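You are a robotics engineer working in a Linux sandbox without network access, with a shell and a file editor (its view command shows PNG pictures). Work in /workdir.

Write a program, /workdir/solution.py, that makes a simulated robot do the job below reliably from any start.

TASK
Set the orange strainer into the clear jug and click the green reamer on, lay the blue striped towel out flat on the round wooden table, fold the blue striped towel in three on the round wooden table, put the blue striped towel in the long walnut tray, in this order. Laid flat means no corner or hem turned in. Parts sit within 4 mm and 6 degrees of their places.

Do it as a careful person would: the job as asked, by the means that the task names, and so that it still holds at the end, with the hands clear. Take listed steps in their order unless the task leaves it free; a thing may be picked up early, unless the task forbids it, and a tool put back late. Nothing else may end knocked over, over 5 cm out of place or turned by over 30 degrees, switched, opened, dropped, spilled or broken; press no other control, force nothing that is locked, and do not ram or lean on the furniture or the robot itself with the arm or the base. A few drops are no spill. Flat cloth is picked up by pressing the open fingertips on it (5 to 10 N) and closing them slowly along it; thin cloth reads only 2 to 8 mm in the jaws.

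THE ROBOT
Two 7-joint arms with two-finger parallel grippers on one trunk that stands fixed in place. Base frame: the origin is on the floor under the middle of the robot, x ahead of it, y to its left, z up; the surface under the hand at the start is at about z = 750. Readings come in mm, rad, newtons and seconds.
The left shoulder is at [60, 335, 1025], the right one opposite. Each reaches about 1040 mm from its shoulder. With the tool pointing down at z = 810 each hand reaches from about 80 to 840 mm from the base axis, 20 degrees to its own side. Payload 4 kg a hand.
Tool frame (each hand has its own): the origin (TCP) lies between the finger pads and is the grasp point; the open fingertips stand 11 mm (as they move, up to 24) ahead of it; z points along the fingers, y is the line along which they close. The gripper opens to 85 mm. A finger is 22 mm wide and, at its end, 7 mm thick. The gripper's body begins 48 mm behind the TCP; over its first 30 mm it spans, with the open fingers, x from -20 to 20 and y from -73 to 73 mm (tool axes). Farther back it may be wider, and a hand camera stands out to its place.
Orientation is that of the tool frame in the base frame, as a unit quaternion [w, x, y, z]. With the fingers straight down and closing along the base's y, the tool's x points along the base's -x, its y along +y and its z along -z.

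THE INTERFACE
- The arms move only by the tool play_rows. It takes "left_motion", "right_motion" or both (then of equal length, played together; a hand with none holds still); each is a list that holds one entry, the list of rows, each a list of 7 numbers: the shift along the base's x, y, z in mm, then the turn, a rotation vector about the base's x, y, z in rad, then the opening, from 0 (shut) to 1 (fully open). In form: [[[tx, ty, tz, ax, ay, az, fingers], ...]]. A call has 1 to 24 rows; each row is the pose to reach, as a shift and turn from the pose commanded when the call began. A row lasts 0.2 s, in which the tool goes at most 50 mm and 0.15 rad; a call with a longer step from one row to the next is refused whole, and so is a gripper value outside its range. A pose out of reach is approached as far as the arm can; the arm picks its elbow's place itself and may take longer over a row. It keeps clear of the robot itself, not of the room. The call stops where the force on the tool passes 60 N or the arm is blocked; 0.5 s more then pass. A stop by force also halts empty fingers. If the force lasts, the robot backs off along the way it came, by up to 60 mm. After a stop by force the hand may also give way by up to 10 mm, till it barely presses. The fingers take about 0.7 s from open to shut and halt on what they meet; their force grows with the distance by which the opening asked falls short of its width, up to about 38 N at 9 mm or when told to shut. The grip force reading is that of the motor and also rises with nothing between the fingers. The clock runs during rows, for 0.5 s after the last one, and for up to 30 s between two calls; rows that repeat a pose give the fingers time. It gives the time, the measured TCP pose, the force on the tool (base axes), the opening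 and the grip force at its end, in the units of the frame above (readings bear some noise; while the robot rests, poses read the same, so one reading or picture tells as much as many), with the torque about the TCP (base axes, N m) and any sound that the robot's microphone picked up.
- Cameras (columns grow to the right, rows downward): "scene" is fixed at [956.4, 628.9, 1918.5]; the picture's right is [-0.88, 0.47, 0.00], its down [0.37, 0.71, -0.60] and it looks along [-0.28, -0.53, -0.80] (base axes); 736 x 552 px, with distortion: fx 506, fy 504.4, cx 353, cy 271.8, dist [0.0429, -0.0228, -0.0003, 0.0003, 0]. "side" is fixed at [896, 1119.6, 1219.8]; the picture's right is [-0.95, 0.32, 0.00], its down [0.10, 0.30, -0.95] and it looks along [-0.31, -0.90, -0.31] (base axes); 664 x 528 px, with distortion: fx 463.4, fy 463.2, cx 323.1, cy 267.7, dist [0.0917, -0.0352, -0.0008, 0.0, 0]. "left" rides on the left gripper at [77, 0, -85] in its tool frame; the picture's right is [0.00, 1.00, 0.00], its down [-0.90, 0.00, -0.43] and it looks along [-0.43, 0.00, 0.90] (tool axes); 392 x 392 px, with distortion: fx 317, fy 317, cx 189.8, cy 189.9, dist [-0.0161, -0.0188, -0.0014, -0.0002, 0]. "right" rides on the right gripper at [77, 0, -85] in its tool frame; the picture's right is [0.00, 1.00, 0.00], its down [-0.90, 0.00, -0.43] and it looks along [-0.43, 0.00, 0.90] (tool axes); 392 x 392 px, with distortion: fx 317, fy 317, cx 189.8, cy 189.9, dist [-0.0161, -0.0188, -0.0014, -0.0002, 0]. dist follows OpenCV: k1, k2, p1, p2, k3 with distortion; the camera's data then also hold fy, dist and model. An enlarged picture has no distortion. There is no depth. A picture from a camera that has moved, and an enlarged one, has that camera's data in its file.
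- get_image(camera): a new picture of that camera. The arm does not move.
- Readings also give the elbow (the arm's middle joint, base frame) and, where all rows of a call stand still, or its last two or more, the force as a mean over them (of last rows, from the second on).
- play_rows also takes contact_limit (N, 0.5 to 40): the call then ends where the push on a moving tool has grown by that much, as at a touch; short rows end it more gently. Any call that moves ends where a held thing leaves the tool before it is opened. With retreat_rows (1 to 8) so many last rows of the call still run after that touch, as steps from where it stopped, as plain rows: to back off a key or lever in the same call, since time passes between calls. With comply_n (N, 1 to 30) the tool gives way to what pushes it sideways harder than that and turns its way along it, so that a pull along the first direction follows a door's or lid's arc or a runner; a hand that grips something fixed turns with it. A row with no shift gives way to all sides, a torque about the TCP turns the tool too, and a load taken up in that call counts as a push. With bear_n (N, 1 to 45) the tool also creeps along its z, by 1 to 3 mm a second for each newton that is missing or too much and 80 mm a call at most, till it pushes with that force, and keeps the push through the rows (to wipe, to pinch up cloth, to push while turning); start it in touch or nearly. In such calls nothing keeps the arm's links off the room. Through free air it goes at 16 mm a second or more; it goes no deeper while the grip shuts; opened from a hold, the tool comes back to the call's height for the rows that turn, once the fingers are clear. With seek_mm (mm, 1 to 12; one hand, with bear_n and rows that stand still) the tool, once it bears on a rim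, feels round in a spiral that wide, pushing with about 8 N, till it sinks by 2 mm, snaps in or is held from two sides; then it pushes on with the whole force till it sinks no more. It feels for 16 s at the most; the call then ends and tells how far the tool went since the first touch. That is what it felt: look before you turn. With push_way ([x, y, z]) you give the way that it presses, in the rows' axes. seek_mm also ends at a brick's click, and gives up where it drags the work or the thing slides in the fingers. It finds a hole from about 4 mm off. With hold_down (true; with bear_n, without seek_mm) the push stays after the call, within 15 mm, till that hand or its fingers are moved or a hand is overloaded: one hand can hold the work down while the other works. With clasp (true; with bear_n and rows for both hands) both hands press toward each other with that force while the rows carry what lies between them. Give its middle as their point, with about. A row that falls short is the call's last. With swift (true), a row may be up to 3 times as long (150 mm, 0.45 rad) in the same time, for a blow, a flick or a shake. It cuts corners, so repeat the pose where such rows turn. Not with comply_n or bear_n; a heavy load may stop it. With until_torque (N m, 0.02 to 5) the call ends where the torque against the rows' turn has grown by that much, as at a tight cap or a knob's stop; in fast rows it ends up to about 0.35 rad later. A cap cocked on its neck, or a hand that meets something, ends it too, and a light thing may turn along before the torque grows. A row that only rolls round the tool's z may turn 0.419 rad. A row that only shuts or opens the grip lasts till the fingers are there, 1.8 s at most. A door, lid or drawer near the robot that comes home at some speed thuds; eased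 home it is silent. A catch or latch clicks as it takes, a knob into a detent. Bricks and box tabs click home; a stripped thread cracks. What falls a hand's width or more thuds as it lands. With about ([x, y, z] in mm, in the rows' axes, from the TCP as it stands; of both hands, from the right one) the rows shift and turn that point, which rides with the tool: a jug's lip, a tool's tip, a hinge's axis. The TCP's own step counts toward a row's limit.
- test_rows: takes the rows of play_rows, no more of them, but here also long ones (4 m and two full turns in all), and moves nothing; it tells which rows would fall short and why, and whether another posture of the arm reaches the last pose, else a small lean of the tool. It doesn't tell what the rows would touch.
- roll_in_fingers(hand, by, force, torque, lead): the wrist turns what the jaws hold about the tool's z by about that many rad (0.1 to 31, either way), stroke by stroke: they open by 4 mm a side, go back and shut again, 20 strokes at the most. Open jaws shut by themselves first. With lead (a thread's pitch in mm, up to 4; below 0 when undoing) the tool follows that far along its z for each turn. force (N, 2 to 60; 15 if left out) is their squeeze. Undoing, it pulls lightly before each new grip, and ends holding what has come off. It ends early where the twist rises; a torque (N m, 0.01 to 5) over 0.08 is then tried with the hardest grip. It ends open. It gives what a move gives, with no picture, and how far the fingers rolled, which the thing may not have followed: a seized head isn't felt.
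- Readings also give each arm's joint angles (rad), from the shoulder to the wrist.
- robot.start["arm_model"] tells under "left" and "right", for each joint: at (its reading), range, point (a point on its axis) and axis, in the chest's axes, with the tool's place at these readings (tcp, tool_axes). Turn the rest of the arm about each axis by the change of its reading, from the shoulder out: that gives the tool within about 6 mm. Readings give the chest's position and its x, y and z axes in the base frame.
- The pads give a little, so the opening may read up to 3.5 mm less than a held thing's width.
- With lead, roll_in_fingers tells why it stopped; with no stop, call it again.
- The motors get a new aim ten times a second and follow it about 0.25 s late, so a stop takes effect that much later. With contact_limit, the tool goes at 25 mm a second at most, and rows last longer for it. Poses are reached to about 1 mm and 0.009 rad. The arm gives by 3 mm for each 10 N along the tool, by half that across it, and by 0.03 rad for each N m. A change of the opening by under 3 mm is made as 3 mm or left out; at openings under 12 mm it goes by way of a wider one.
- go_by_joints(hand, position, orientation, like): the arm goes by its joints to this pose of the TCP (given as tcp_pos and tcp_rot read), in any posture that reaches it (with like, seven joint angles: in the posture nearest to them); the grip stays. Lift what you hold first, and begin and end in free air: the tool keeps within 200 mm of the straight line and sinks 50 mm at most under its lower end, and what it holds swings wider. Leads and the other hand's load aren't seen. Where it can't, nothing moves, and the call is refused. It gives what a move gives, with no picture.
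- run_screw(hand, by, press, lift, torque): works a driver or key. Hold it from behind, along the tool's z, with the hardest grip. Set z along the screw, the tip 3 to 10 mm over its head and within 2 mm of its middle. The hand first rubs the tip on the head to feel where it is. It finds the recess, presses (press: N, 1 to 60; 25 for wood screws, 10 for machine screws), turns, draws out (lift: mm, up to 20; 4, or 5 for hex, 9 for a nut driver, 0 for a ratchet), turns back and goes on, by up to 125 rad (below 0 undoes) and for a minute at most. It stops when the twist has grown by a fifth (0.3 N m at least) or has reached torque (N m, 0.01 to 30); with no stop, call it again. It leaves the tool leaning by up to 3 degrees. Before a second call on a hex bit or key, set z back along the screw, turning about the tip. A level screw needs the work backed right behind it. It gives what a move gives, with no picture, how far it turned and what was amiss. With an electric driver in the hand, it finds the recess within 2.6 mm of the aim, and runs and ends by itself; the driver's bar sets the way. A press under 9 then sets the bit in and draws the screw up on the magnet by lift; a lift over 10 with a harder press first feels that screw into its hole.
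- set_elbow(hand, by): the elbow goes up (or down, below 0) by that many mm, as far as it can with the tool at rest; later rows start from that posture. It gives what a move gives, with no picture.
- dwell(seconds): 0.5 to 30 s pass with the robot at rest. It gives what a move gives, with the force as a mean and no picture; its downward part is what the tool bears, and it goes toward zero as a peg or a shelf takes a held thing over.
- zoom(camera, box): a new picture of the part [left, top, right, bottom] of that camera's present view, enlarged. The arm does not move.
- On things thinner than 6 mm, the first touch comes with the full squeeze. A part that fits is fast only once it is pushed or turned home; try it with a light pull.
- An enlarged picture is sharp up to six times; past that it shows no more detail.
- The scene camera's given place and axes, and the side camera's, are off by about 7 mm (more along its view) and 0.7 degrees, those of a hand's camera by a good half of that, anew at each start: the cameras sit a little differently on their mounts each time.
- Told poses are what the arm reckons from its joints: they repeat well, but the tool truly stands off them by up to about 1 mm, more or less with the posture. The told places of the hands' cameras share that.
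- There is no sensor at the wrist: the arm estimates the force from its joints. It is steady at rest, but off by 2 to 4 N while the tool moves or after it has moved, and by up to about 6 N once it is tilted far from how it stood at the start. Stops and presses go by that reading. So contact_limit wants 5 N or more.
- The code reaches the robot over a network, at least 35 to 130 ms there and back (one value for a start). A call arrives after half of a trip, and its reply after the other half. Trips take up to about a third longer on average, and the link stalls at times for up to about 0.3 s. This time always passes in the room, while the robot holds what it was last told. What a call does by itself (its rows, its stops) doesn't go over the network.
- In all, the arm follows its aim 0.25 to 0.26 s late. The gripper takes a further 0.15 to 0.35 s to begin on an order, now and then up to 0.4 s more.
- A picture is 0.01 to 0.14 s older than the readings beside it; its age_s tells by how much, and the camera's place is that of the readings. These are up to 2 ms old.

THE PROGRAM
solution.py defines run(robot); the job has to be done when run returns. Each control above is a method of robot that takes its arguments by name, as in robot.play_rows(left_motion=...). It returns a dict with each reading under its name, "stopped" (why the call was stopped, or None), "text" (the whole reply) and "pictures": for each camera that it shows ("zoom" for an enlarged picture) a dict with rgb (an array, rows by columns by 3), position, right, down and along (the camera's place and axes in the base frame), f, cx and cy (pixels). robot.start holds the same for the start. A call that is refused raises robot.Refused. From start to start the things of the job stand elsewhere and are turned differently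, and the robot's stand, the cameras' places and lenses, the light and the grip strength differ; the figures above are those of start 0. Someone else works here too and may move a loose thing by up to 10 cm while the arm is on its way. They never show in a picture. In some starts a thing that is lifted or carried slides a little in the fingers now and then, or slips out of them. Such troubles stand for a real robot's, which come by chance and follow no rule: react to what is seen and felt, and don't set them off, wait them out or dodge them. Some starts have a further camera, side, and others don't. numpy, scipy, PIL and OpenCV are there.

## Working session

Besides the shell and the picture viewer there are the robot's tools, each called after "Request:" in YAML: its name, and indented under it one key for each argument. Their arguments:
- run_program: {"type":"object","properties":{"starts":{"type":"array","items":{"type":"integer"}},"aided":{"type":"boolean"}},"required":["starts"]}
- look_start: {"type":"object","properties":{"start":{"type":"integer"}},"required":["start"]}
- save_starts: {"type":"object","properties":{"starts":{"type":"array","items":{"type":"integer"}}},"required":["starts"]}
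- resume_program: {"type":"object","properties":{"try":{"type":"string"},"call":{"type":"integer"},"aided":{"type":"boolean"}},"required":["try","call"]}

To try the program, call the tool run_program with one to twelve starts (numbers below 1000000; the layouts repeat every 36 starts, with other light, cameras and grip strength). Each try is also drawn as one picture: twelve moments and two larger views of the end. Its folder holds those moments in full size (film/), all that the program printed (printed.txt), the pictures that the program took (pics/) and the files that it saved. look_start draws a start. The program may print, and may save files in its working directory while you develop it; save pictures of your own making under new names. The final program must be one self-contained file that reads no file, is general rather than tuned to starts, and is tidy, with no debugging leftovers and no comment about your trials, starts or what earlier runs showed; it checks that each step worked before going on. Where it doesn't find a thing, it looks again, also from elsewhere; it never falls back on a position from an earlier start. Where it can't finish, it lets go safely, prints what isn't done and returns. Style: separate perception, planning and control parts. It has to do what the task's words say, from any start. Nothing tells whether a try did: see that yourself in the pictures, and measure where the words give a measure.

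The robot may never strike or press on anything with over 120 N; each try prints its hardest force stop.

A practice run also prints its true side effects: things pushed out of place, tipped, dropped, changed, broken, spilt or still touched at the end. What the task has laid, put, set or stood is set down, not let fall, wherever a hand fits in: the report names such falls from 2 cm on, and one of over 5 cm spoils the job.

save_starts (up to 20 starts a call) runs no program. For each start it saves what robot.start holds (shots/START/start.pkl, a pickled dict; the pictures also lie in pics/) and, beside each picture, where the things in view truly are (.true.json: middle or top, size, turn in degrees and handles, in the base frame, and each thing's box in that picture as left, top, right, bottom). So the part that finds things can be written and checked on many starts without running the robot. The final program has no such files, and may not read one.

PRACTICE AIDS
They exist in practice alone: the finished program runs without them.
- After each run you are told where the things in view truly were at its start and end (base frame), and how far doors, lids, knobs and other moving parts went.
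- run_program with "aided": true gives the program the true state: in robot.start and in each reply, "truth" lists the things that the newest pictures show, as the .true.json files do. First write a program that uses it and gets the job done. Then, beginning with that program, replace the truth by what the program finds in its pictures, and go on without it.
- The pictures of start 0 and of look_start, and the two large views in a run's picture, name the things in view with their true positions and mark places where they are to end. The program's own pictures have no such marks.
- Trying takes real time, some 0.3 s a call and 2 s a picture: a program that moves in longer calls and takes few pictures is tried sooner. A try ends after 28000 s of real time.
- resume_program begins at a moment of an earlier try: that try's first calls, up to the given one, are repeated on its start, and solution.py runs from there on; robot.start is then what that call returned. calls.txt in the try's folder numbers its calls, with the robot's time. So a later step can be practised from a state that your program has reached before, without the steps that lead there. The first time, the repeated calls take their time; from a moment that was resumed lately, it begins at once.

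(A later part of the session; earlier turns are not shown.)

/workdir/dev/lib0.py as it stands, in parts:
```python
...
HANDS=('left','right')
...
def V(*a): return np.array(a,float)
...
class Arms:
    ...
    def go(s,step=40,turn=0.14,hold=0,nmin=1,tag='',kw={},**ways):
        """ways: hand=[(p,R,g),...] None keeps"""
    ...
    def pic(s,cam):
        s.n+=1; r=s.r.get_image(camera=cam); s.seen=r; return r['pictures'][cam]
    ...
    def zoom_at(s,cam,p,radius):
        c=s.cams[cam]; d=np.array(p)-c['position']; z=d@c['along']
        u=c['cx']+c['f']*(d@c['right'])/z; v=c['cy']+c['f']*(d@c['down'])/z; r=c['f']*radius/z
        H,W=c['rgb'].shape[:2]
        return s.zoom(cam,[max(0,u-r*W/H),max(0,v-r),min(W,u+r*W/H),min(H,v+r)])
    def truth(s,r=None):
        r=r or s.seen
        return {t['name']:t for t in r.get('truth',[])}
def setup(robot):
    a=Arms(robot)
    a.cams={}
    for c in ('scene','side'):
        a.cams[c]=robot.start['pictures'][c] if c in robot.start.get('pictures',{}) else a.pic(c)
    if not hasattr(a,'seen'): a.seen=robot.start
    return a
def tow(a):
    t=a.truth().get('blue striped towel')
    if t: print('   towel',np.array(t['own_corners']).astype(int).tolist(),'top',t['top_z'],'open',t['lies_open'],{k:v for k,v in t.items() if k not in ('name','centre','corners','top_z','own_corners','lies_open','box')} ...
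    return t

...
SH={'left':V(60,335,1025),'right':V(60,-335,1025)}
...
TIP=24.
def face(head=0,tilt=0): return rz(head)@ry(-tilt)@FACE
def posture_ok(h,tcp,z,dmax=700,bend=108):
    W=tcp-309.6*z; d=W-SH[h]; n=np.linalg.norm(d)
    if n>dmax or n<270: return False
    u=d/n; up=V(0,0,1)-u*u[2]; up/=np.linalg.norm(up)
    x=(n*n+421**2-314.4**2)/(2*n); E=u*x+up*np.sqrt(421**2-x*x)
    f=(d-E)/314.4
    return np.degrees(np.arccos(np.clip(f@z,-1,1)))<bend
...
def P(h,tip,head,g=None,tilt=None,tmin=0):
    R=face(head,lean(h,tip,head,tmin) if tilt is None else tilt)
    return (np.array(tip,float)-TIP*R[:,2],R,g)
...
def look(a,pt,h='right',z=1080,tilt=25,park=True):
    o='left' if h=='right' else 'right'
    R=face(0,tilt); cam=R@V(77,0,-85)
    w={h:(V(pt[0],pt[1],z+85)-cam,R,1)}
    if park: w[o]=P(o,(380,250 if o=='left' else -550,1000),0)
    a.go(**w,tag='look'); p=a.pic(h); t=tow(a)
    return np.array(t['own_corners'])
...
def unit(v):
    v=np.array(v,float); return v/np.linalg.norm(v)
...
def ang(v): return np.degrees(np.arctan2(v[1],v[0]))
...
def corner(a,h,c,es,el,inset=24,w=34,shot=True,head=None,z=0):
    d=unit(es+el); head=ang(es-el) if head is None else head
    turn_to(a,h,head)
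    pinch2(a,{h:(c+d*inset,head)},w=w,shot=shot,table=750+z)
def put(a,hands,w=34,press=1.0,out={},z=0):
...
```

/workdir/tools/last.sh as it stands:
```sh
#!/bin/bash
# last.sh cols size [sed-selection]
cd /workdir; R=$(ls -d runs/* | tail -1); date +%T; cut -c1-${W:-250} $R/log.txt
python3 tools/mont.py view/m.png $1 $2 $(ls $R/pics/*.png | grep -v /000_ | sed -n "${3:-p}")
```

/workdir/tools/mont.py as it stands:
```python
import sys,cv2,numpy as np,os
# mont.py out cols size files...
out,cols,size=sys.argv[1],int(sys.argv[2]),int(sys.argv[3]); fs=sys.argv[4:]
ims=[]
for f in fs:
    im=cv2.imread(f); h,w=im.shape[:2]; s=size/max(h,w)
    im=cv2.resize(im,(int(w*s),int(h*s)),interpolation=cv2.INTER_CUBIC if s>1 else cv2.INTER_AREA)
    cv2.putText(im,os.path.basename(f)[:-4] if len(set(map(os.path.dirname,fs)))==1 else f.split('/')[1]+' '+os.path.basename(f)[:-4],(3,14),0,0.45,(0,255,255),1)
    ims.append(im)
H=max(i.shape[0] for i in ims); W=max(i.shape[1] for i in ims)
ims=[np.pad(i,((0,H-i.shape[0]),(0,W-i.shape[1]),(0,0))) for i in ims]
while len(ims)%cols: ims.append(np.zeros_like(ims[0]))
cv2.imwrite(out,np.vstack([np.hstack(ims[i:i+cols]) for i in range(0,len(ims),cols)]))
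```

Request:
resume_program:
  try: "015_start0"
  call: 61
  aided: true

```text
start 0: the program crashed; ended at 136 s after 19 calls; force stops 0; side effects: glass cloth is still touched; picture: runs/016_start0/film.png
truly, at the start (base frame, mm): press jug middle [566.0, -41.0, 784.0], turned -90.0 degrees; press strainer middle [651.0, -41.0, 767.0], turned -90.0 degrees; reamer middle [606.0, 44.0, 776.0], turned -90.0 degrees; blue striped towel middle [536.0, -268.0, 770.0], its own corners [[426.0, -225.0, 756.0], [435.0, -333.0, 753.0], [564.0, -295.0, 780.0], [633.0, -205.0, 751.0]], 24% lying open; round wooden table top [783.0, -281.0, 750.0], turned -90.0 degrees; long walnut tray inside top [671.0, -556.0, 755.0], turned -90.0 degrees; press tray middle [606.0, -1.0, 756.0], turned -90.0 degrees
truly, at the end (base frame, mm): press jug middle [566.0, -41.0, 784.0], turned -90.0 degrees; press strainer middle [651.0, -41.0, 767.0], turned -90.0 degrees; reamer middle [606.0, 44.0, 776.0], turned -90.0 degrees; blue striped towel middle [408.0, -141.0, 951.0], its own corners [[363.0, -122.0, 792.0], [387.0, -131.0, 751.0], [397.0, -80.0, 963.0], [404.0, -161.0, 1196.0]], 12% lying open; round wooden table top [783.0, -281.0, 750.0], turned -90.0 degrees; long walnut tray inside top [671.0, -556.0, 755.0], turned -90.0 degrees
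Traceback (most recent call last):
  File "solution.py", line 208, in run
    lines(a,dict(left=[(x,y0+s,z) for x,z in pts],right=[(x,y0-s,z) for x,z in pts]),dict(left=[-x for x in hd],right=hd),2,step=30)
    ~~~~~^^^^^^^^^^^^^^^^^^^^^^^^^^^^^^^^^^^^^^^^^^^^^^^^^^^^^^^^^^^^^^^^^^^^^^^^^^^^^^^^^^^^^^^^^^^^^^^^^^^^^^^^^^^^^^^^^^^^^^^^^^^
  File "solution.py", line 148, in lines
    L+=line(h,p,q,h0,hd,n); p=np.array(q,float); h0=hd
       ~~~~^^^^^^^^^^^^^^^
  File "solution.py", line 124, in line
    return [P(h,np.array(p0)+(np.array(p1)-np.array(p0))*k/n,h0+(h1-h0)*k/n,g) for k in range(1,n+1)]
            ~^^^^^^^^^^^^^^^^^^^^^^^^^^^^^^^^^^^^^^^^^^^^^^^^^^^^^^^^^^^^^^^^^
  File "solution.py", line 116, in P
    R=face(head,lean(h,tip,head,tmin) if tilt is None else tilt)
                ~~~~^^^^^^^^^^^^^^^^^
  File "solution.py", line 114, in lean
    raise RuntimeError('no lean %s %s %s'%(h,tip,head))
RuntimeError: no lean right [ 280. -397. 1230.] 50.0
```

```bash
/workdir/tools/last.sh 4 420 '4,$p'
```

```text
14:36:54
   towel [[814, -137, 756], [767, -394, 772], [425, -449, 751], [372, -156, 753]] top 778.0 open 0.85 {}
  3  109.1  | r [ 450.1 -448.9  924.9] F[ 0.3  0.5 -1.3] w85.1 g0 | l [399.9 -98.9 925. ] F[-0.1 -1.3  0. ] w29.6 g0
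  4  112.5 turn | r [ 450.4 -448.5  924. ] F[ 0.4 -0.3 -1.9] w85.1 g0
   tilt right 0
  5  115.8 above | r [ 438.9 -429.5  781.4] F[-0.3  0.6 -1.7] w33.9 g0
  6  117.0 press | r [ 438.8 -428.7  774. ] F[-2.6  0.7 10.6] w33.9 g1
  8  119.6 close | r [ 440.2 -429.2  775.2] F[-1.9  0.1  9.2] w1.3 g38
  9  120.5 lift | r [ 438.4 -429.1  795.9] F[ 0.5  0.7 -3.5] w1.3 g38
 10  121.3  | r [ 433.8 -403.7  795.5] F[-0.2 -1.  -1. ] w1.3 g38
 11  123.8 turn | l [399.4 -99.3 924.9] F[ 0.  -1.2 -0.7] w29.6 g0
   tilt left 0
 12  126.2 above | l [ 391.3 -169.8  781.3] F[-2.  -1.6  0.9] w32.8 g0
 13  127.3 press | l [ 391.7 -170.3  774.4] F[-1.7  1.3  8.6] w33.3 g1
 15  129.8 close | l [ 392.7 -171.3  775.3] F[-0.4 -2.   7.6] w2.9 g4
 16  131.2 lift | l [ 391.2 -169.3  796.3] F[-0.3 -1.2 -1.5] w1.9 g38
 17  135.6  | l [ 398.8 -135.5 1219.1] F[-1.1 -1.5 -1.4] w1.9 g38 | r [ 401.3 -398.2 1220.6] F[-0.4  0.9 -1.5] w0.0 g30 stopped in row 19 (right hand): the held thing left the tool; the commanded pose is now the measured one
   towel [[364, -110, 792], [385, -131, 751], [406, -66, 968], [404, -161, 1196]] top 1211.0 open 0.12 {}
```

View /workdir/view/m.png

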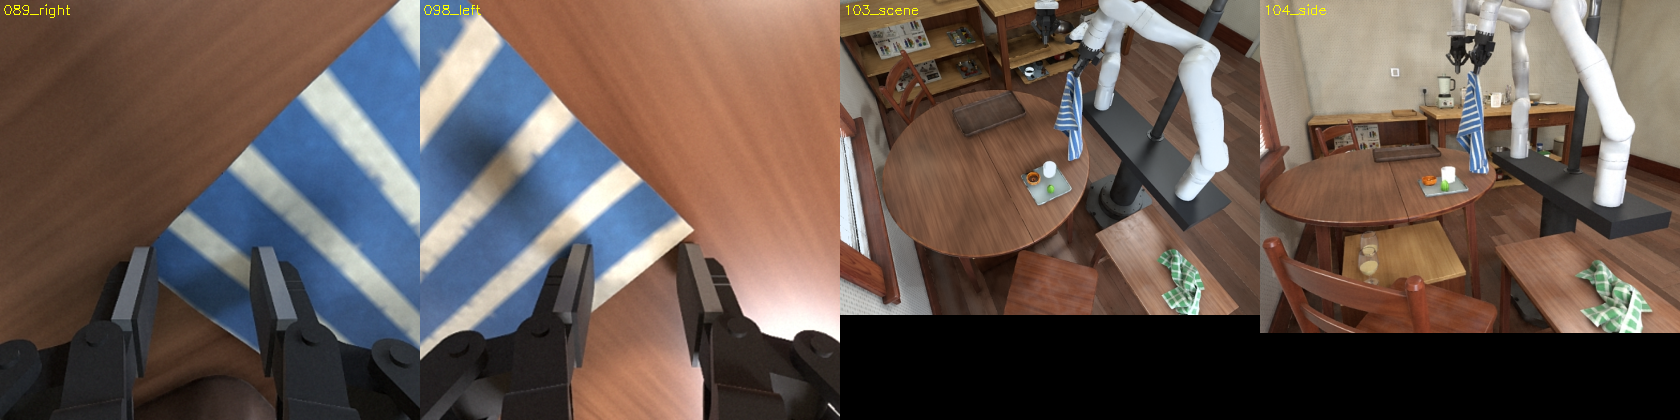

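```bash
cd /workdir; cat >> dev/lib0.py <<'E'
def A(h,tip,head,g=None):
    """pose in the air: radial lean"""
    tip=np.array(tip,float); r=ang(tip-SH[h])
    for t in range(0,91):
        R=face(r,t)@face(r,0).T@face(head,0)
        if posture_ok(h,tip-TIP*R[:,2],R[:,2]): return (tip-TIP*R[:,2],R,g)
    raise RuntimeError('no lean %s %s'%(h,tip))
def cornerspot(a,h,guess):
    c=np.array(a.truth()['blue striped towel']['own_corners'])
    q=c[np.argmin(np.linalg.norm(c-guess,axis=1))]; q[2]=750; return q
E
cat > dev/e6.py <<'E'
def run(robot):
    a=setup(robot); t=tow(a); c=np.array(t['own_corners']); c[:,2]=750
    L,Rr=c[3],c[2]; es=unit(Rr-L); el=V(-es[1],es[0],0)
    a.go(right=[P('right',(450,-450,900),60),P('right',(450,-450,900),130)],left=[P('left',(400,-100,900),-60),P('left',(400,-100,900),-130)])
    corner(a,'right',Rr,-es,el,inset=20,w=34,shot=False); a.go(right=(a.p['right']+es*-20,))
    a.pic('left'); L=cornerspot(a,'left',L)
    corner(a,'left',L,es,el,inset=20,w=34,shot=False)
    y0=-269; s=150-26-4
    pts=[(400,950,90),(360,1130,60),(275,1120,50),(275,1080,45),(420,950,45)]
    a.go(left=[A('left',(x,y0+s,z),-hd) for x,z,hd in pts[:3]],right=[A('right',(x,y0-s,z),hd) for x,z,hd in pts[:3]],step=35)
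    a.pic('scene'); a.pic('side'); tow(a)
    a.go(left=[A('left',(x,y0+s,z),-hd) for x,z,hd in pts[3:]]+[P('left',(x,y0+s,z),-45) for x,z in [(600,830),(775,780),(775,768)]],
         right=[A('right',(x,y0-s,z),hd) for x,z,hd in pts[3:]]+[P('right',(x,y0-s,z),45) for x,z in [(600,830),(775,780),(775,768)]],step=35)
    a.pic('scene'); tow(a)
    put(a,HANDS,out=dict(left=V(10,20,0),right=V(10,-20,0)))
    a.go(right=P('right',(650,-400,900),0))
    c=look(a,(600,-270),z=1150)
    a.zoom_at('scene',(600,-270,750),250)
E
cat dev/lib0.py dev/e6.py > solution.py
```

```text
(no output)
```

Request:
resume_program:
  try: "015_start0"
  call: 61
  aided: true

```text
start 0: the program crashed; ended at 117 s after 7 calls; force stops 0; side effects: none; picture: runs/017_start0/film.png
truly, at the start (base frame, mm): press jug middle [566.0, -41.0, 784.0], turned -90.0 degrees; press strainer middle [651.0, -41.0, 767.0], turned -90.0 degrees; reamer middle [606.0, 44.0, 776.0], turned -90.0 degrees; blue striped towel middle [536.0, -268.0, 770.0], its own corners [[426.0, -225.0, 756.0], [435.0, -333.0, 753.0], [564.0, -295.0, 780.0], [633.0, -205.0, 751.0]], 24% lying open; round wooden table top [783.0, -281.0, 750.0], turned -90.0 degrees; long walnut tray inside top [671.0, -556.0, 755.0], turned -90.0 degrees; press tray middle [606.0, -1.0, 756.0], turned -90.0 degrees
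truly, at the end (base frame, mm): press jug middle [566.0, -41.0, 784.0], turned -90.0 degrees; press strainer middle [651.0, -41.0, 767.0], turned -90.0 degrees; reamer middle [606.0, 44.0, 776.0], turned -90.0 degrees; blue striped towel middle [603.0, -282.0, 753.0], its own corners [[810.0, -130.0, 753.0], [761.0, -396.0, 772.0], [421.0, -455.0, 751.0], [366.0, -170.0, 753.0]], 88% lying open; round wooden table top [783.0, -281.0, 750.0], turned -90.0 degrees; long walnut tray inside top [671.0, -556.0, 755.0], turned -90.0 degrees; long walnut tray middle [671.0, -556.0, 762.0], turned -90.0 degrees; press tray middle [606.0, -1.0, 756.0], turned -90.0 degrees
Traceback (most recent call last):
  File "solution.py", line 211, in run
    corner(a,'right',Rr,-es,el,inset=20,w=34,shot=False); a.go(right=(a.p['right']+es*-20,))
    ~~~~~~^^^^^^^^^^^^^^^^^^^^^^^^^^^^^^^^^^^^^^^^^^^^^^
  File "solution.py", line 187, in corner
    pinch2(a,{h:(c+d*inset,head)},w=w,shot=shot,table=750+z)
    ~~~~~~^^^^^^^^^^^^^^^^^^^^^^^^^^^^^^^^^^^^^^^^^^^^^^^^^^
  File "solution.py", line 172, in pinch2
    assert all(a.width(h)>0.6 for h in T)
           ~~~^^^^^^^^^^^^^^^^^^^^^^^^^^^
AssertionError
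```

```bash
/workdir/tools/last.sh 3 500 '4,$p'
```

```text
14:38:25
   towel [[814, -137, 756], [767, -394, 772], [425, -449, 751], [372, -156, 753]] top 778.0 open 0.85 {}
  3  110.2  | r [ 449.6 -449.6  923.8] F[ 0.9  1.2 -1.7] w85.1 g0 | l [400.1 -99.7 923.7] F[-0.7  0.5  0.4] w29.6 g0
   tilt right 0
  4  111.9 above | r [ 436.9 -432.   780.7] F[ 0.2 -1.4  0. ] w33.9 g0
  5  113.1 press | r [ 436.5 -432.1  774.3] F[-2.2  0.6 12.4] w33.9 g1
  6  115.5 close | r [ 437.7 -432.2  775.1] F[-0.5  0.3 10.8] w0.8 g3
  7  116.6 lift | r [ 436.3 -432.6  795.1] F[-0.1  0.4 -2.6] w0.0 g0 stopped in row 2 (right hand): the held thing left the tool; the commanded pose is now the measured oneTraceback (most recent call last):
  File "/workdir/tools/mont.py", line 10, in <module>
    H=max(i.shape[0] for i in ims); W=max(i.shape[1] for i in ims)
ValueError: max() iterable argument is empty
```

View /workdir/view/m.png

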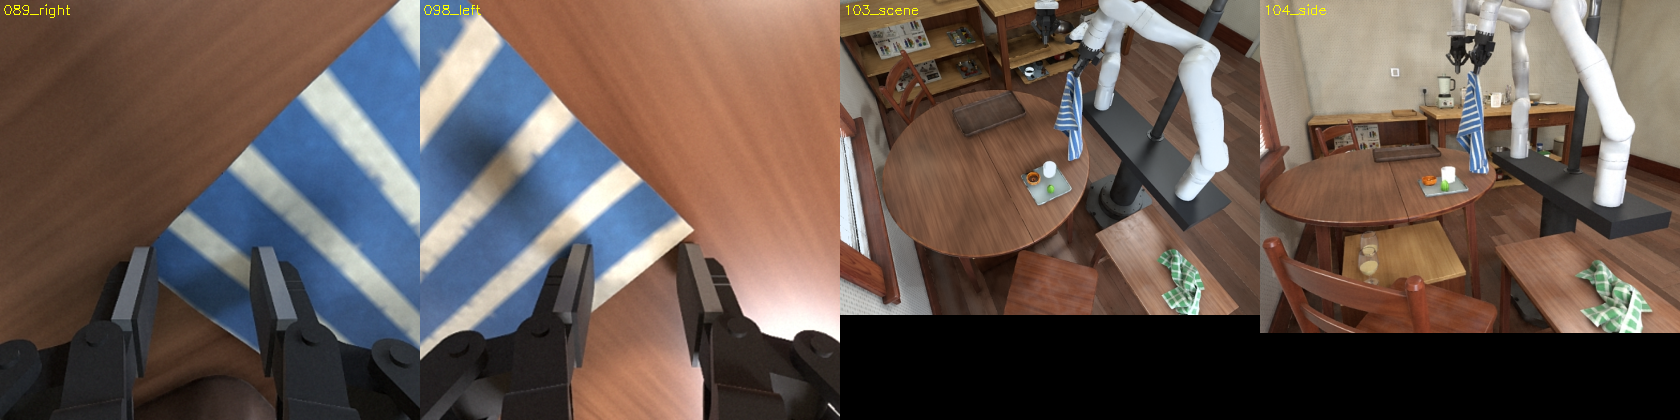

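```bash
cd /workdir; ls; ls runs | tail -5; cat dev/lib0.py
```

```text
dev
pics
runs
shots
solution.py
start0
tools
view
013_start0
014_start0
015_start0
016_start0
017_start0
import numpy as np, time, pickle, cv2
from scipy.spatial.transform import Rotation as Rot
np.set_printoptions(precision=1,suppress=True,linewidth=200)
_log=open('log.txt','w')
def print(*a):
    _log.write(' '.join(map(str,a))+'\n'); _log.flush()
HANDS=('left','right')
DOWN=np.diag([-1.,1,-1])
def quat_to_R(q): return Rot.from_quat([q[1],q[2],q[3],q[0]]).as_matrix()
def rz(d): return Rot.from_euler('z',d,degrees=True).as_matrix()
def ry(d): return Rot.from_euler('y',d,degrees=True).as_matrix()
def rx(d): return Rot.from_euler('x',d,degrees=True).as_matrix()
def tool(yaw=0,pitch=0,roll=0):
    # pitch>0: fingers lean toward the heading yaw
    return rz(yaw)@ry(-pitch)@rx(roll)@DOWN
def V(*a): return np.array(a,float)
def tipz(w):
    return np.interp(w,[0,20,40,60,75,85],[24.3,23.8,22,18.6,14.7,11])
class Arms:
    def __init__(s,robot):
        s.r=robot; s.last=robot.start; s.n=0
        s.p={};s.R={};s.g={}
        for h in HANDS:
            s.sync(h); s.g[h]=float(np.clip(s.last[h+'_gripper_width']/85,0,1))
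            if s.last[h+'_gripper_force']>10: s.g[h]=0.
    def sync(s,h):
        s.p[h]=s.pos(h); s.R[h]=quat_to_R(s.last[h+'_tcp_rot'])
    def pos(s,h): return np.array(s.last[h+'_tcp_pos'],float)
    def force(s,h): return np.array(s.last[h+'_contact_force'],float)
    def width(s,h): return s.last[h+'_gripper_width']
    def report(s,tag,hands):
        r=s.last
        extra=[l for l in r['text'].split('\n') if not l.startswith(('clock','left_','right_','chest','left joints','right joints'))]
        print('%3d %6.1f %s'%(s.n,r['clock'],tag),*['| %s %s F%s w%.1f g%.0f'%(h[0],s.pos(h),s.force(h),s.width(h),r[h+'_gripper_force']) for h in hands],*[e.replace('; the commanded pose now lies on the row\'s line, as far along as the tool got','').replace('the force on the tool changed by as much as was asked','CONTACT') for e in extra])
    def play(s,poses,tag='',**kw):
        """poses: hand -> list of (p,R,g), equal lengths"""
        n=len(next(iter(poses.values())))
        for a in range(0,n,24):
            args={}
            for h,L in poses.items():
                args[h+'_motion']=[[[*map(float,p-s.p[h]),*map(float,Rot.from_matrix(R@s.R[h].T).as_rotvec()),float(g)] for p,R,g in L[a:a+24]]]
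            s.last=s.r.play_rows(**args,**kw); s.n+=1
            for h,L in poses.items():
                s.p[h],s.R[h],s.g[h]=L[a:a+24][-1]
                if s.last['stopped'] or 'bear_n' in kw or (np.linalg.norm(s.pos(h)-s.p[h])>3 and np.linalg.norm(s.force(h))<5): s.sync(h)
            s.report(tag,poses)
            if s.last['stopped']: return False
            if 'out of reach' in s.last['text']: raise RuntimeError('out of reach')
        return True
    def go(s,step=40,turn=0.14,hold=0,nmin=1,tag='',kw={},**ways):
        """ways: hand=[(p,R,g),...] None keeps"""
        ways={h:(w if isinstance(w,list) else [w]) for h,w in ways.items()}
        cur={h:(s.p[h],s.R[h],s.g[h]) for h in ways}; out={h:[] for h in ways}
        for i in range(max(map(len,ways.values()))):
            nxt={}
            for h,w in ways.items():
                t=tuple(w[i]) if i<len(w) else ()
                t=t+(None,)*(3-len(t))
                nxt[h]=tuple(c if v is None else (np.array(v,float) if k<2 else v) for k,(c,v) in enumerate(zip(cur[h],t)))
            w={h:Rot.from_matrix(nxt[h][1]@cur[h][1].T).as_rotvec() for h in ways}
            n=int(max(nmin,*[np.ceil(np.linalg.norm(nxt[h][0]-cur[h][0])/step) for h in ways],*[np.ceil(np.linalg.norm(w[h])/turn) for h in ways]))
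            for h in ways:
                for k in range(1,n+1):
                    f=k/n
                    out[h].append((cur[h][0]+f*(nxt[h][0]-cur[h][0]),Rot.from_rotvec(f*w[h]).as_matrix()@cur[h][1],cur[h][2]+f*(nxt[h][2]-cur[h][2])))
            cur=nxt
        for h in ways: out[h]+= [out[h][-1]]*hold
        return s.play(out,tag,**kw)
    def pic(s,cam):
        s.n+=1; r=s.r.get_image(camera=cam); s.seen=r; return r['pictures'][cam]
    def zoom(s,cam,box):
        s.n+=1; r=s.r.zoom(camera=cam,box=[float(b) for b in box]); s.seen=r; return r['pictures']['zoom']
    def zoom_at(s,cam,p,radius):
        c=s.cams[cam]; d=np.array(p)-c['position']; z=d@c['along']
        u=c['cx']+c['f']*(d@c['right'])/z; v=c['cy']+c['f']*(d@c['down'])/z; r=c['f']*radius/z
        H,W=c['rgb'].shape[:2]
        return s.zoom(cam,[max(0,u-r*W/H),max(0,v-r),min(W,u+r*W/H),min(H,v+r)])
    def truth(s,r=None):
        r=r or s.seen
        return {t['name']:t for t in r.get('truth',[])}
def setup(robot):
    a=Arms(robot)
    a.cams={}
    for c in ('scene','side'):
        a.cams[c]=robot.start['pictures'][c] if c in robot.start.get('pictures',{}) else a.pic(c)
    if not hasattr(a,'seen'): a.seen=robot.start
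    return a
def tow(a):
    t=a.truth().get('blue striped towel')
    if t: print('   towel',np.array(t['own_corners']).astype(int).tolist(),'top',t['top_z'],'open',t['lies_open'],{k:v for k,v in t.items() if k not in ('name','centre','corners','top_z','own_corners','lies_open','box')})
    return t

def tipto(pt,R,w): return np.array(pt,float)-R[:,2]*tipz(w)
def pinch(a,h,pt,R,w=36,bear=7,table=750):
    top=tipto([pt[0],pt[1],table+80],R,w)
    a.go(**{h:[(V(a.p[h][0],a.p[h][1],max(a.p[h][2],top[2])),),(top,R,w/85),(tipto([pt[0],pt[1],table+14],R,w),)]},tag='above')
    a.go(**{h:(tipto([pt[0],pt[1],table-6],R,w),)},step=3,kw=dict(contact_limit=5),tag='touch')
    a.go(**{h:(None,None,0)},nmin=10,hold=3,kw=dict(bear_n=bear),tag='pinch')
SH={'left':V(60,335,1025),'right':V(60,-335,1025)}
FACE=np.diag([1.,-1,-1])
TIP=24.
def face(head=0,tilt=0): return rz(head)@ry(-tilt)@FACE
def posture_ok(h,tcp,z,dmax=700,bend=108):
    W=tcp-309.6*z; d=W-SH[h]; n=np.linalg.norm(d)
    if n>dmax or n<270: return False
    u=d/n; up=V(0,0,1)-u*u[2]; up/=np.linalg.norm(up)
    x=(n*n+421**2-314.4**2)/(2*n); E=u*x+up*np.sqrt(421**2-x*x)
    f=(d-E)/314.4
    return np.degrees(np.arccos(np.clip(f@z,-1,1)))<bend
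def lean(h,tip,head,tmin=0):
    for t in range(tmin,91,1):
        R=face(head,t)
        if posture_ok(h,np.array(tip)-TIP*R[:,2],R[:,2]): return t
    raise RuntimeError('no lean %s %s %s'%(h,tip,head))
def P(h,tip,head,g=None,tilt=None,tmin=0):
    R=face(head,lean(h,tip,head,tmin) if tilt is None else tilt)
    return (np.array(tip,float)-TIP*R[:,2],R,g)
def tip(a,h): return a.p[h]+TIP*a.R[h][:,2]
def heading(a,h):
    y=a.R[h][:,1]; return np.degrees(np.arctan2(y[0],-y[1]))
def flip(a):
    a.go(left=[(None,tool(k)) for k in (60,120,180)],right=[(None,tool(-k)) for k in (60,120,180)],tag='flip')
def line(h,p0,p1,h0,h1,n,g=None):
    return [P(h,np.array(p0)+(np.array(p1)-np.array(p0))*k/n,h0+(h1-h0)*k/n,g) for k in range(1,n+1)]
def pinch(a,h,pt,head,w=30,press=2.5,table=750,shot=False):
    t=lean(h,V(pt[0],pt[1],table+60),head); R=face(head,t)
    edge=11*np.sin(np.radians(t))
    at=lambda z,wd:V(pt[0],pt[1],table+z+edge)-R[:,2]*tipz(wd)
    a.go(**{h:[(V(a.p[h][0],a.p[h][1],max(a.p[h][2],at(70,w)[2])),),(at(70,w),R,w/85),(at(10,w),)]},tag='above t=%d'%t)
    a.go(**{h:(at(-6,w),)},step=3,kw=dict(contact_limit=5),tag='touch')
    if shot: a.pic(h)
    a.go(**{h:(a.p[h]-[0,0,press],)},tag='press')
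    p=a.p[h].copy()
    L=[(p+R[:,2]*(tipz(w)-tipz(x)),R,x/85) for x in list(np.linspace(w,13,6)[1:])+[0,0,0,0]]
    a.play({h:L},tag='close')
    if shot: a.pic(h)
def release(a,hands,w=30,up=60):
    a.go(**{h:(None,None,w/85) for h in hands},hold=1,tag='open')
    a.go(**{h:(a.p[h]+[0,0,up],) for h in hands},step=20,tag='up')
def inward(c,i,d=14):
    v=np.array(c).mean(0)-c[i]; v[2]=0
    return c[i]+v/np.linalg.norm(v)*d
def lines(a,pts,heads,n,**kw):
    ways={}
    for h in pts:
        p=tip(a,h); h0=heading(a,h); L=[]
        for q,hd in zip(pts[h],heads[h]):
            L+=line(h,p,q,h0,hd,n); p=np.array(q,float); h0=hd
        ways[h]=L
    return a.go(**ways,**kw)
def look(a,pt,h='right',z=1080,tilt=25,park=True):
    o='left' if h=='right' else 'right'
    R=face(0,tilt); cam=R@V(77,0,-85)
    w={h:(V(pt[0],pt[1],z+85)-cam,R,1)}
    if park: w[o]=P(o,(380,250 if o=='left' else -550,1000),0)
    a.go(**w,tag='look'); p=a.pic(h); t=tow(a)
    return np.array(t['own_corners'])
def pinch2(a,T,w=30,table=750,shot=False,press=3.5):
    """T: hand -> (pt, head)"""
    ways={};at={}
    for h,(pt,head) in T.items():
        t=lean(h,V(pt[0],pt[1],table+40),head); R=face(head,t); edge=11*np.sin(np.radians(t))
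        at[h]=lambda z,pt=pt,R=R,edge=edge:V(pt[0],pt[1],table+z+edge)-R[:,2]*tipz(w)
        ways[h]=[(V(a.p[h][0],a.p[h][1],max(a.p[h][2],at[h](60)[2])),),(at[h](60),R,w/85),(at[h](8),)]
        print('   tilt',h,t)
    a.go(**ways,tag='above')
    a.go(**{h:(at[h](-press),) for h in T},step=5,tag='press')
    if shot:
        for h in T: a.pic(h)
    a.play({h:[(a.p[h]+[0,0,1.2*(k%2)],a.R[h],x/85) for k,x in enumerate([20,10,0,0,0,0])] for h in T},tag='close')
    a.go(**{h:(a.p[h]+[0,0,25],) for h in T},step=15,tag='lift')
    assert all(a.width(h)>0.6 for h in T)
def unit(v):
    v=np.array(v,float); return v/np.linalg.norm(v)
def spot(c,i,head,w=30,m=6):
    e=[unit((c[(i+k)%4]-c[i])*[1,1,0]) for k in (1,3)]
    u=V(-np.sin(np.radians(head)),np.cos(np.radians(head)),0)
    return c[i]+sum(x*max(13,m+(w/2+3.5)*abs(u@x)) for x in e)
def ang(v): return np.degrees(np.arctan2(v[1],v[0]))
def turn_to(a,h,head):
    h0=heading(a,h); n=int(abs(head-h0)//50)+1
    p=tip(a,h)
    if n>1: a.go(**{h:[P(h,p,h0+(head-h0)*k/n) for k in range(1,n)]},tag='turn')
def corner(a,h,c,es,el,inset=24,w=34,shot=True,head=None,z=0):
    d=unit(es+el); head=ang(es-el) if head is None else head
    turn_to(a,h,head)
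    pinch2(a,{h:(c+d*inset,head)},w=w,shot=shot,table=750+z)
def put(a,hands,w=34,press=1.0,out={},z=0):
    ways={}
    for h in hands:
        t=np.arccos(-a.R[h][2,2]); p=tip(a,h); 
        q=a.p[h]+[0,0,750+z+11*np.sin(t)-press-p[2]]
        ways[h]=[(q,)]
    a.go(**ways,step=10,tag='put')
    a.play({h:[(a.p[h]+out.get(h,V(0,0,0))*min(1,max(0,k-1)/3)+[0,0,1.2*(k%2)-(1.0 if k>2 else 0)],a.R[h],w/85) for k in range(6)] for h in hands},tag='open')
    a.go(**{h:(a.p[h]+[0,0,70],) for h in hands},step=25,tag='up')
def A(h,tip,head,g=None):
    """pose in the air: radial lean"""
    tip=np.array(tip,float); r=ang(tip-SH[h])
    for t in range(0,91):
        R=face(r,t)@face(r,0).T@face(head,0)
        if posture_ok(h,tip-TIP*R[:,2],R[:,2]): return (tip-TIP*R[:,2],R,g)
    raise RuntimeError('no lean %s %s'%(h,tip))
def cornerspot(a,h,guess):
    c=np.array(a.truth()['blue striped towel']['own_corners'])
    q=c[np.argmin(np.linalg.norm(c-guess,axis=1))]; q[2]=750; return q
```

```bash
cd /workdir; cat dev/e6.py; cat tools/last.sh tools/mont.py; cat shots/0/pics/000_scene.true.json | head -150
```

```text
def run(robot):
    a=setup(robot); t=tow(a); c=np.array(t['own_corners']); c[:,2]=750
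    L,Rr=c[3],c[2]; es=unit(Rr-L); el=V(-es[1],es[0],0)
    a.go(right=[P('right',(450,-450,900),60),P('right',(450,-450,900),130)],left=[P('left',(400,-100,900),-60),P('left',(400,-100,900),-130)])
    corner(a,'right',Rr,-es,el,inset=20,w=34,shot=False); a.go(right=(a.p['right']+es*-20,))
    a.pic('left'); L=cornerspot(a,'left',L)
    corner(a,'left',L,es,el,inset=20,w=34,shot=False)
    y0=-269; s=150-26-4
    pts=[(400,950,90),(360,1130,60),(275,1120,50),(275,1080,45),(420,950,45)]
    a.go(left=[A('left',(x,y0+s,z),-hd) for x,z,hd in pts[:3]],right=[A('right',(x,y0-s,z),hd) for x,z,hd in pts[:3]],step=35)
    a.pic('scene'); a.pic('side'); tow(a)
    a.go(left=[A('left',(x,y0+s,z),-hd) for x,z,hd in pts[3:]]+[P('left',(x,y0+s,z),-45) for x,z in [(600,830),(775,780),(775,768)]],
         right=[A('right',(x,y0-s,z),hd) for x,z,hd in pts[3:]]+[P('right',(x,y0-s,z),45) for x,z in [(600,830),(775,780),(775,768)]],step=35)
    a.pic('scene'); tow(a)
    put(a,HANDS,out=dict(left=V(10,20,0),right=V(10,-20,0)))
    a.go(right=P('right',(650,-400,900),0))
    c=look(a,(600,-270),z=1150)
    a.zoom_at('scene',(600,-270,750),250)
#!/bin/bash
# last.sh cols size [sed-selection]
cd /workdir; R=$(ls -d runs/* | tail -1); date +%T; cut -c1-${W:-250} $R/log.txt
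python3 tools/mont.py view/m.png $1 $2 $(ls $R/pics/*.png | grep -v /000_ | sed -n "${3:-p}")
import sys,cv2,numpy as np,os
# mont.py out cols size files...
out,cols,size=sys.argv[1],int(sys.argv[2]),int(sys.argv[3]); fs=sys.argv[4:]
ims=[]
for f in fs:
    im=cv2.imread(f); h,w=im.shape[:2]; s=size/max(h,w)
    im=cv2.resize(im,(int(w*s),int(h*s)),interpolation=cv2.INTER_CUBIC if s>1 else cv2.INTER_AREA)
    cv2.putText(im,os.path.basename(f)[:-4] if len(set(map(os.path.dirname,fs)))==1 else f.split('/')[1]+' '+os.path.basename(f)[:-4],(3,14),0,0.45,(0,255,255),1)
    ims.append(im)
H=max(i.shape[0] for i in ims); W=max(i.shape[1] for i in ims)
ims=[np.pad(i,((0,H-i.shape[0]),(0,W-i.shape[1]),(0,0))) for i in ims]
while len(ims)%cols: ims.append(np.zeros_like(ims[0]))
cv2.imwrite(out,np.vstack([np.hstack(ims[i:i+cols]) for i in range(0,len(ims),cols)]))
{"time_s": 0.0, "things": [{"name": "press jug", "centre": [566.0, -41.0, 784.0], "size": [60.0, 58.0, 60.0], "yaw": -90.0, "tilt": 0, "foot_top_z": [754.0, 814.0], "box": [356, 282, 379, 312]}, {"name": "press strainer", "centre": [651.0, -41.0, 767.0], "size": [63.0, 63.0, 26.0], "yaw": -90.0, "tilt": 0, "foot_top_z": [754.0, 780.0], "box": [327, 301, 351, 324]}, {"name": "reamer", "centre": [606.0, 44.0, 776.0], "size": [34.0, 34.0, 44.0], "yaw": -90.0, "tilt": 0, "foot_top_z": [754.0, 798.0], "box": [363, 323, 375, 339]}, {"name": "blue striped towel", "centre": [536.0, -268.0, 770.0], "corners": [[658.0, -308.0, 760.0], [638.0, -177.0, 751.0], [426.0, -225.0, 756.0], [435.0, -333.0, 753.0]], "top_z": 817.0, "own_corners": [[426.0, -225.0, 756.0], [435.0, -333.0, 753.0], [564.0, -295.0, 780.0], [633.0, -205.0, 751.0]], "lies_open": 0.24, "box": [297, 217, 379, 279]}, {"name": "round wooden table", "top": [783.0, -281.0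, 750.0], "size": [960.0, 960.0], "yaw": -90.0}, {"name": "long walnut tray inside", "top": [671.0, -556.0, 755.0], "size": [210.0, 360.0], "yaw": -90.0}, {"name": "press tray", "centre": [606.0, -1.0, 756.0], "size": [180.0, 180.0, 12.0], "yaw": -90.0, "tilt": 0, "foot_top_z": [750.0, 762.0], "box": [317, 284, 406, 360]}]}
```

View /workdir/start0/pics/000_scene.png

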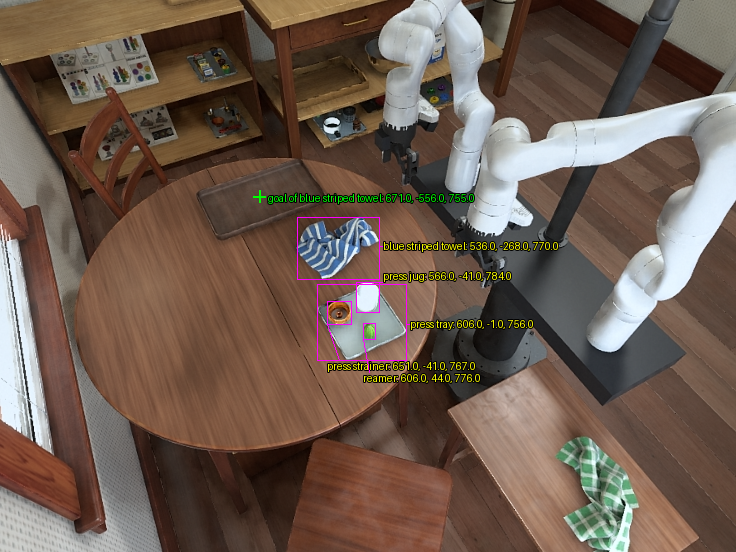

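```bash
cd /workdir; cat runs/015_start0/log.txt | cut -c1-220; ls runs/015_start0/pics; cat runs/017_start0/log.txt | cut -c1-220; python3 tools/mont.py view/m.png 3 520 $(ls runs/015_start0/pics/*.png | tail -6)
```

```text
   towel [[608, -374, 751], [392, -524, 772], [574, -141, 751], [376, -8, 754]] top 774.0 open 0.56 {}
   tilt right 0
  3   60.8 above | r [ 397.6 -508.3  780.5] F[-0.5 -0.3 -1.7] w30.1 g0
  4   62.0 press | r [ 398.4 -507.9  774.9] F[-1.8  1.7 11.6] w30.7 g2
  5   64.1 close | r [ 399.5 -507.3  776.2] F[ 0.3  2.5 12.1] w2.9 g10
  6   65.1 lift | r [ 396.9 -508.2  795. ] F[ 0.5  0.8 -2.5] w2.4 g9
  7   69.2  | l [ 595.  -195.   923.4] F[-0.4  0.3 -1.5] w30.1 g0
   tilt left 37
  8   71.3 above | l [ 570.  -367.5  784. ] F[-1.8 -0.8 -0.3] w30.1 g0
  9   72.5 press | l [ 570.9 -368.5  776.5] F[-2.   2.8  5.1] w30.1 g1
 10   79.1 close | l [ 570.3 -368.3  776.7] F[-1.8  1.4  4.6] w3.2 g6
 11   80.3 lift | l [ 569.8 -367.3  797.1] F[-3.  -0.5  0.4] w2.9 g5
D 227.34675529219817
 12   85.0  | l [ 409.  -153.4 1251.2] F[-0.2 -1.1 -0.3] w2.9 g5 | r [ 417.9 -379.7 1254.5] F[ 0.  -0.2 -2.7] w2.4 g9
   towel [[443, -156, 1224], [405, -380, 1246], [328, -397, 873], [328, -135, 840]] top 1246.0 open 0.14 {}
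 15   86.3  | l [ 408.9 -149.2 1250.8] F[-2.2 -1.2  0.7] w2.9 g5 | r [ 417.3 -383.  1253.9] F[-0.1  2.  -2.1] w2.4 g8
   towel [[443, -153, 1224], [405, -383, 1246], [362, -393, 878], [338, -147, 837]] top 1246.0 open 0.13 {}
 17   87.5  | l [ 409.1 -147.5 1251.2] F[-1.3 -2.6  0.2] w2.9 g5 | r [ 417.9 -386.1 1253.7] F[-0.7  2.1 -2.1] w2.4 g9
   towel [[443, -150, 1224], [406, -387, 1245], [387, -378, 889], [357, -150, 835]] top 1245.0 open 0.13 {}
 19   88.8  | l [ 409.2 -143.9 1251. ] F[-1.1 -5.   0.1] w2.9 g6 | r [ 418.1 -388.  1253.8] F[-0.5  3.6 -2. ] w2.4 g9
   towel [[443, -147, 1224], [406, -389, 1245], [359, -360, 900], [371, -160, 834]] top 1245.0 open 0.12 {}
 21   93.4  | l [ 418.  -148.1  974.9] F[-1.4 -5.6 -0.6] w2.9 g6 | r [ 420.  -388.   973.2] F[-0.9  2.3 -0.5] w2.4 g9
   towel [[437, -149, 935], [408, -388, 966], [302, -426, 671], [272, -163, 598]] top 967.0 open 0.3 {}
 24   98.1  | l [ 770.4 -142.8  780.6] F[-2.5 -1.3  0.2] w2.9 g6 | r [ 780.3 -389.1  778.6] F[-1.   1.9 -0.3] w2.4 g9
   towel [[803, -162, 756], [769, -389, 770], [425, -449, 751], [372, -156, 753]] top 776.0 open 0.83 {}
 26   99.7 open | l [ 770.5 -141.9  779.4] F[-2.2 -1.1  1.1] w29.6 g0 | r [ 780.  -389.2  777.8] F[-0.9  0.9 -1. ] w30.4 g0
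 27  101.3 up | l [ 770.  -141.3  879.3] F[ 0.3 -0.4 -1. ] w29.6 g0 | r [ 779.4 -388.4  878.4] F[-1.5 -0.2 -1.6] w30.4 g0
 28  105.6 look | r [ 566.  -269.6 1125.4] F[-1.   0.  -1.8] w85.1 g0 | l [ 379.9  250.3 1023.4] F[-0.6 -1.9 -1.3] w29.6 g0
   towel [[814, -137, 756], [767, -394, 772], [425, -449, 751], [372, -156, 753]] top 778.0 open 0.85 {}
044_right.json
044_right.png
045_scene.json
045_scene.png
046_side.json
046_side.png
061_scene.json
061_scene.png
062_side.json
062_side.png
064_zoom.json
064_zoom.png
066_zoom.json
066_zoom.png
068_zoom.json
068_zoom.png
071_scene.json
071_scene.png
072_side.json
072_side.png
074_scene.json
074_scene.png
079_right.json
079_right.png
   towel [[814, -137, 756], [767, -394, 772], [425, -449, 751], [372, -156, 753]] top 778.0 open 0.85 {}
  3  110.2  | r [ 449.6 -449.6  923.8] F[ 0.9  1.2 -1.7] w85.1 g0 | l [400.1 -99.7 923.7] F[-0.7  0.5  0.4] w29.6 g0
   tilt right 0
  4  111.9 above | r [ 436.9 -432.   780.7] F[ 0.2 -1.4  0. ] w33.9 g0
  5  113.1 press | r [ 436.5 -432.1  774.3] F[-2.2  0.6 12.4] w33.9 g1
  6  115.5 close | r [ 437.7 -432.2  775.1] F[-0.5  0.3 10.8] w0.8 g3
  7  116.6 lift | r [ 436.3 -432.6  795.1] F[-0.1  0.4 -2.6] w0.0 g0 stopped in row 2 (right hand): the held thing left the tool; the commanded pose is now the measured one
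```

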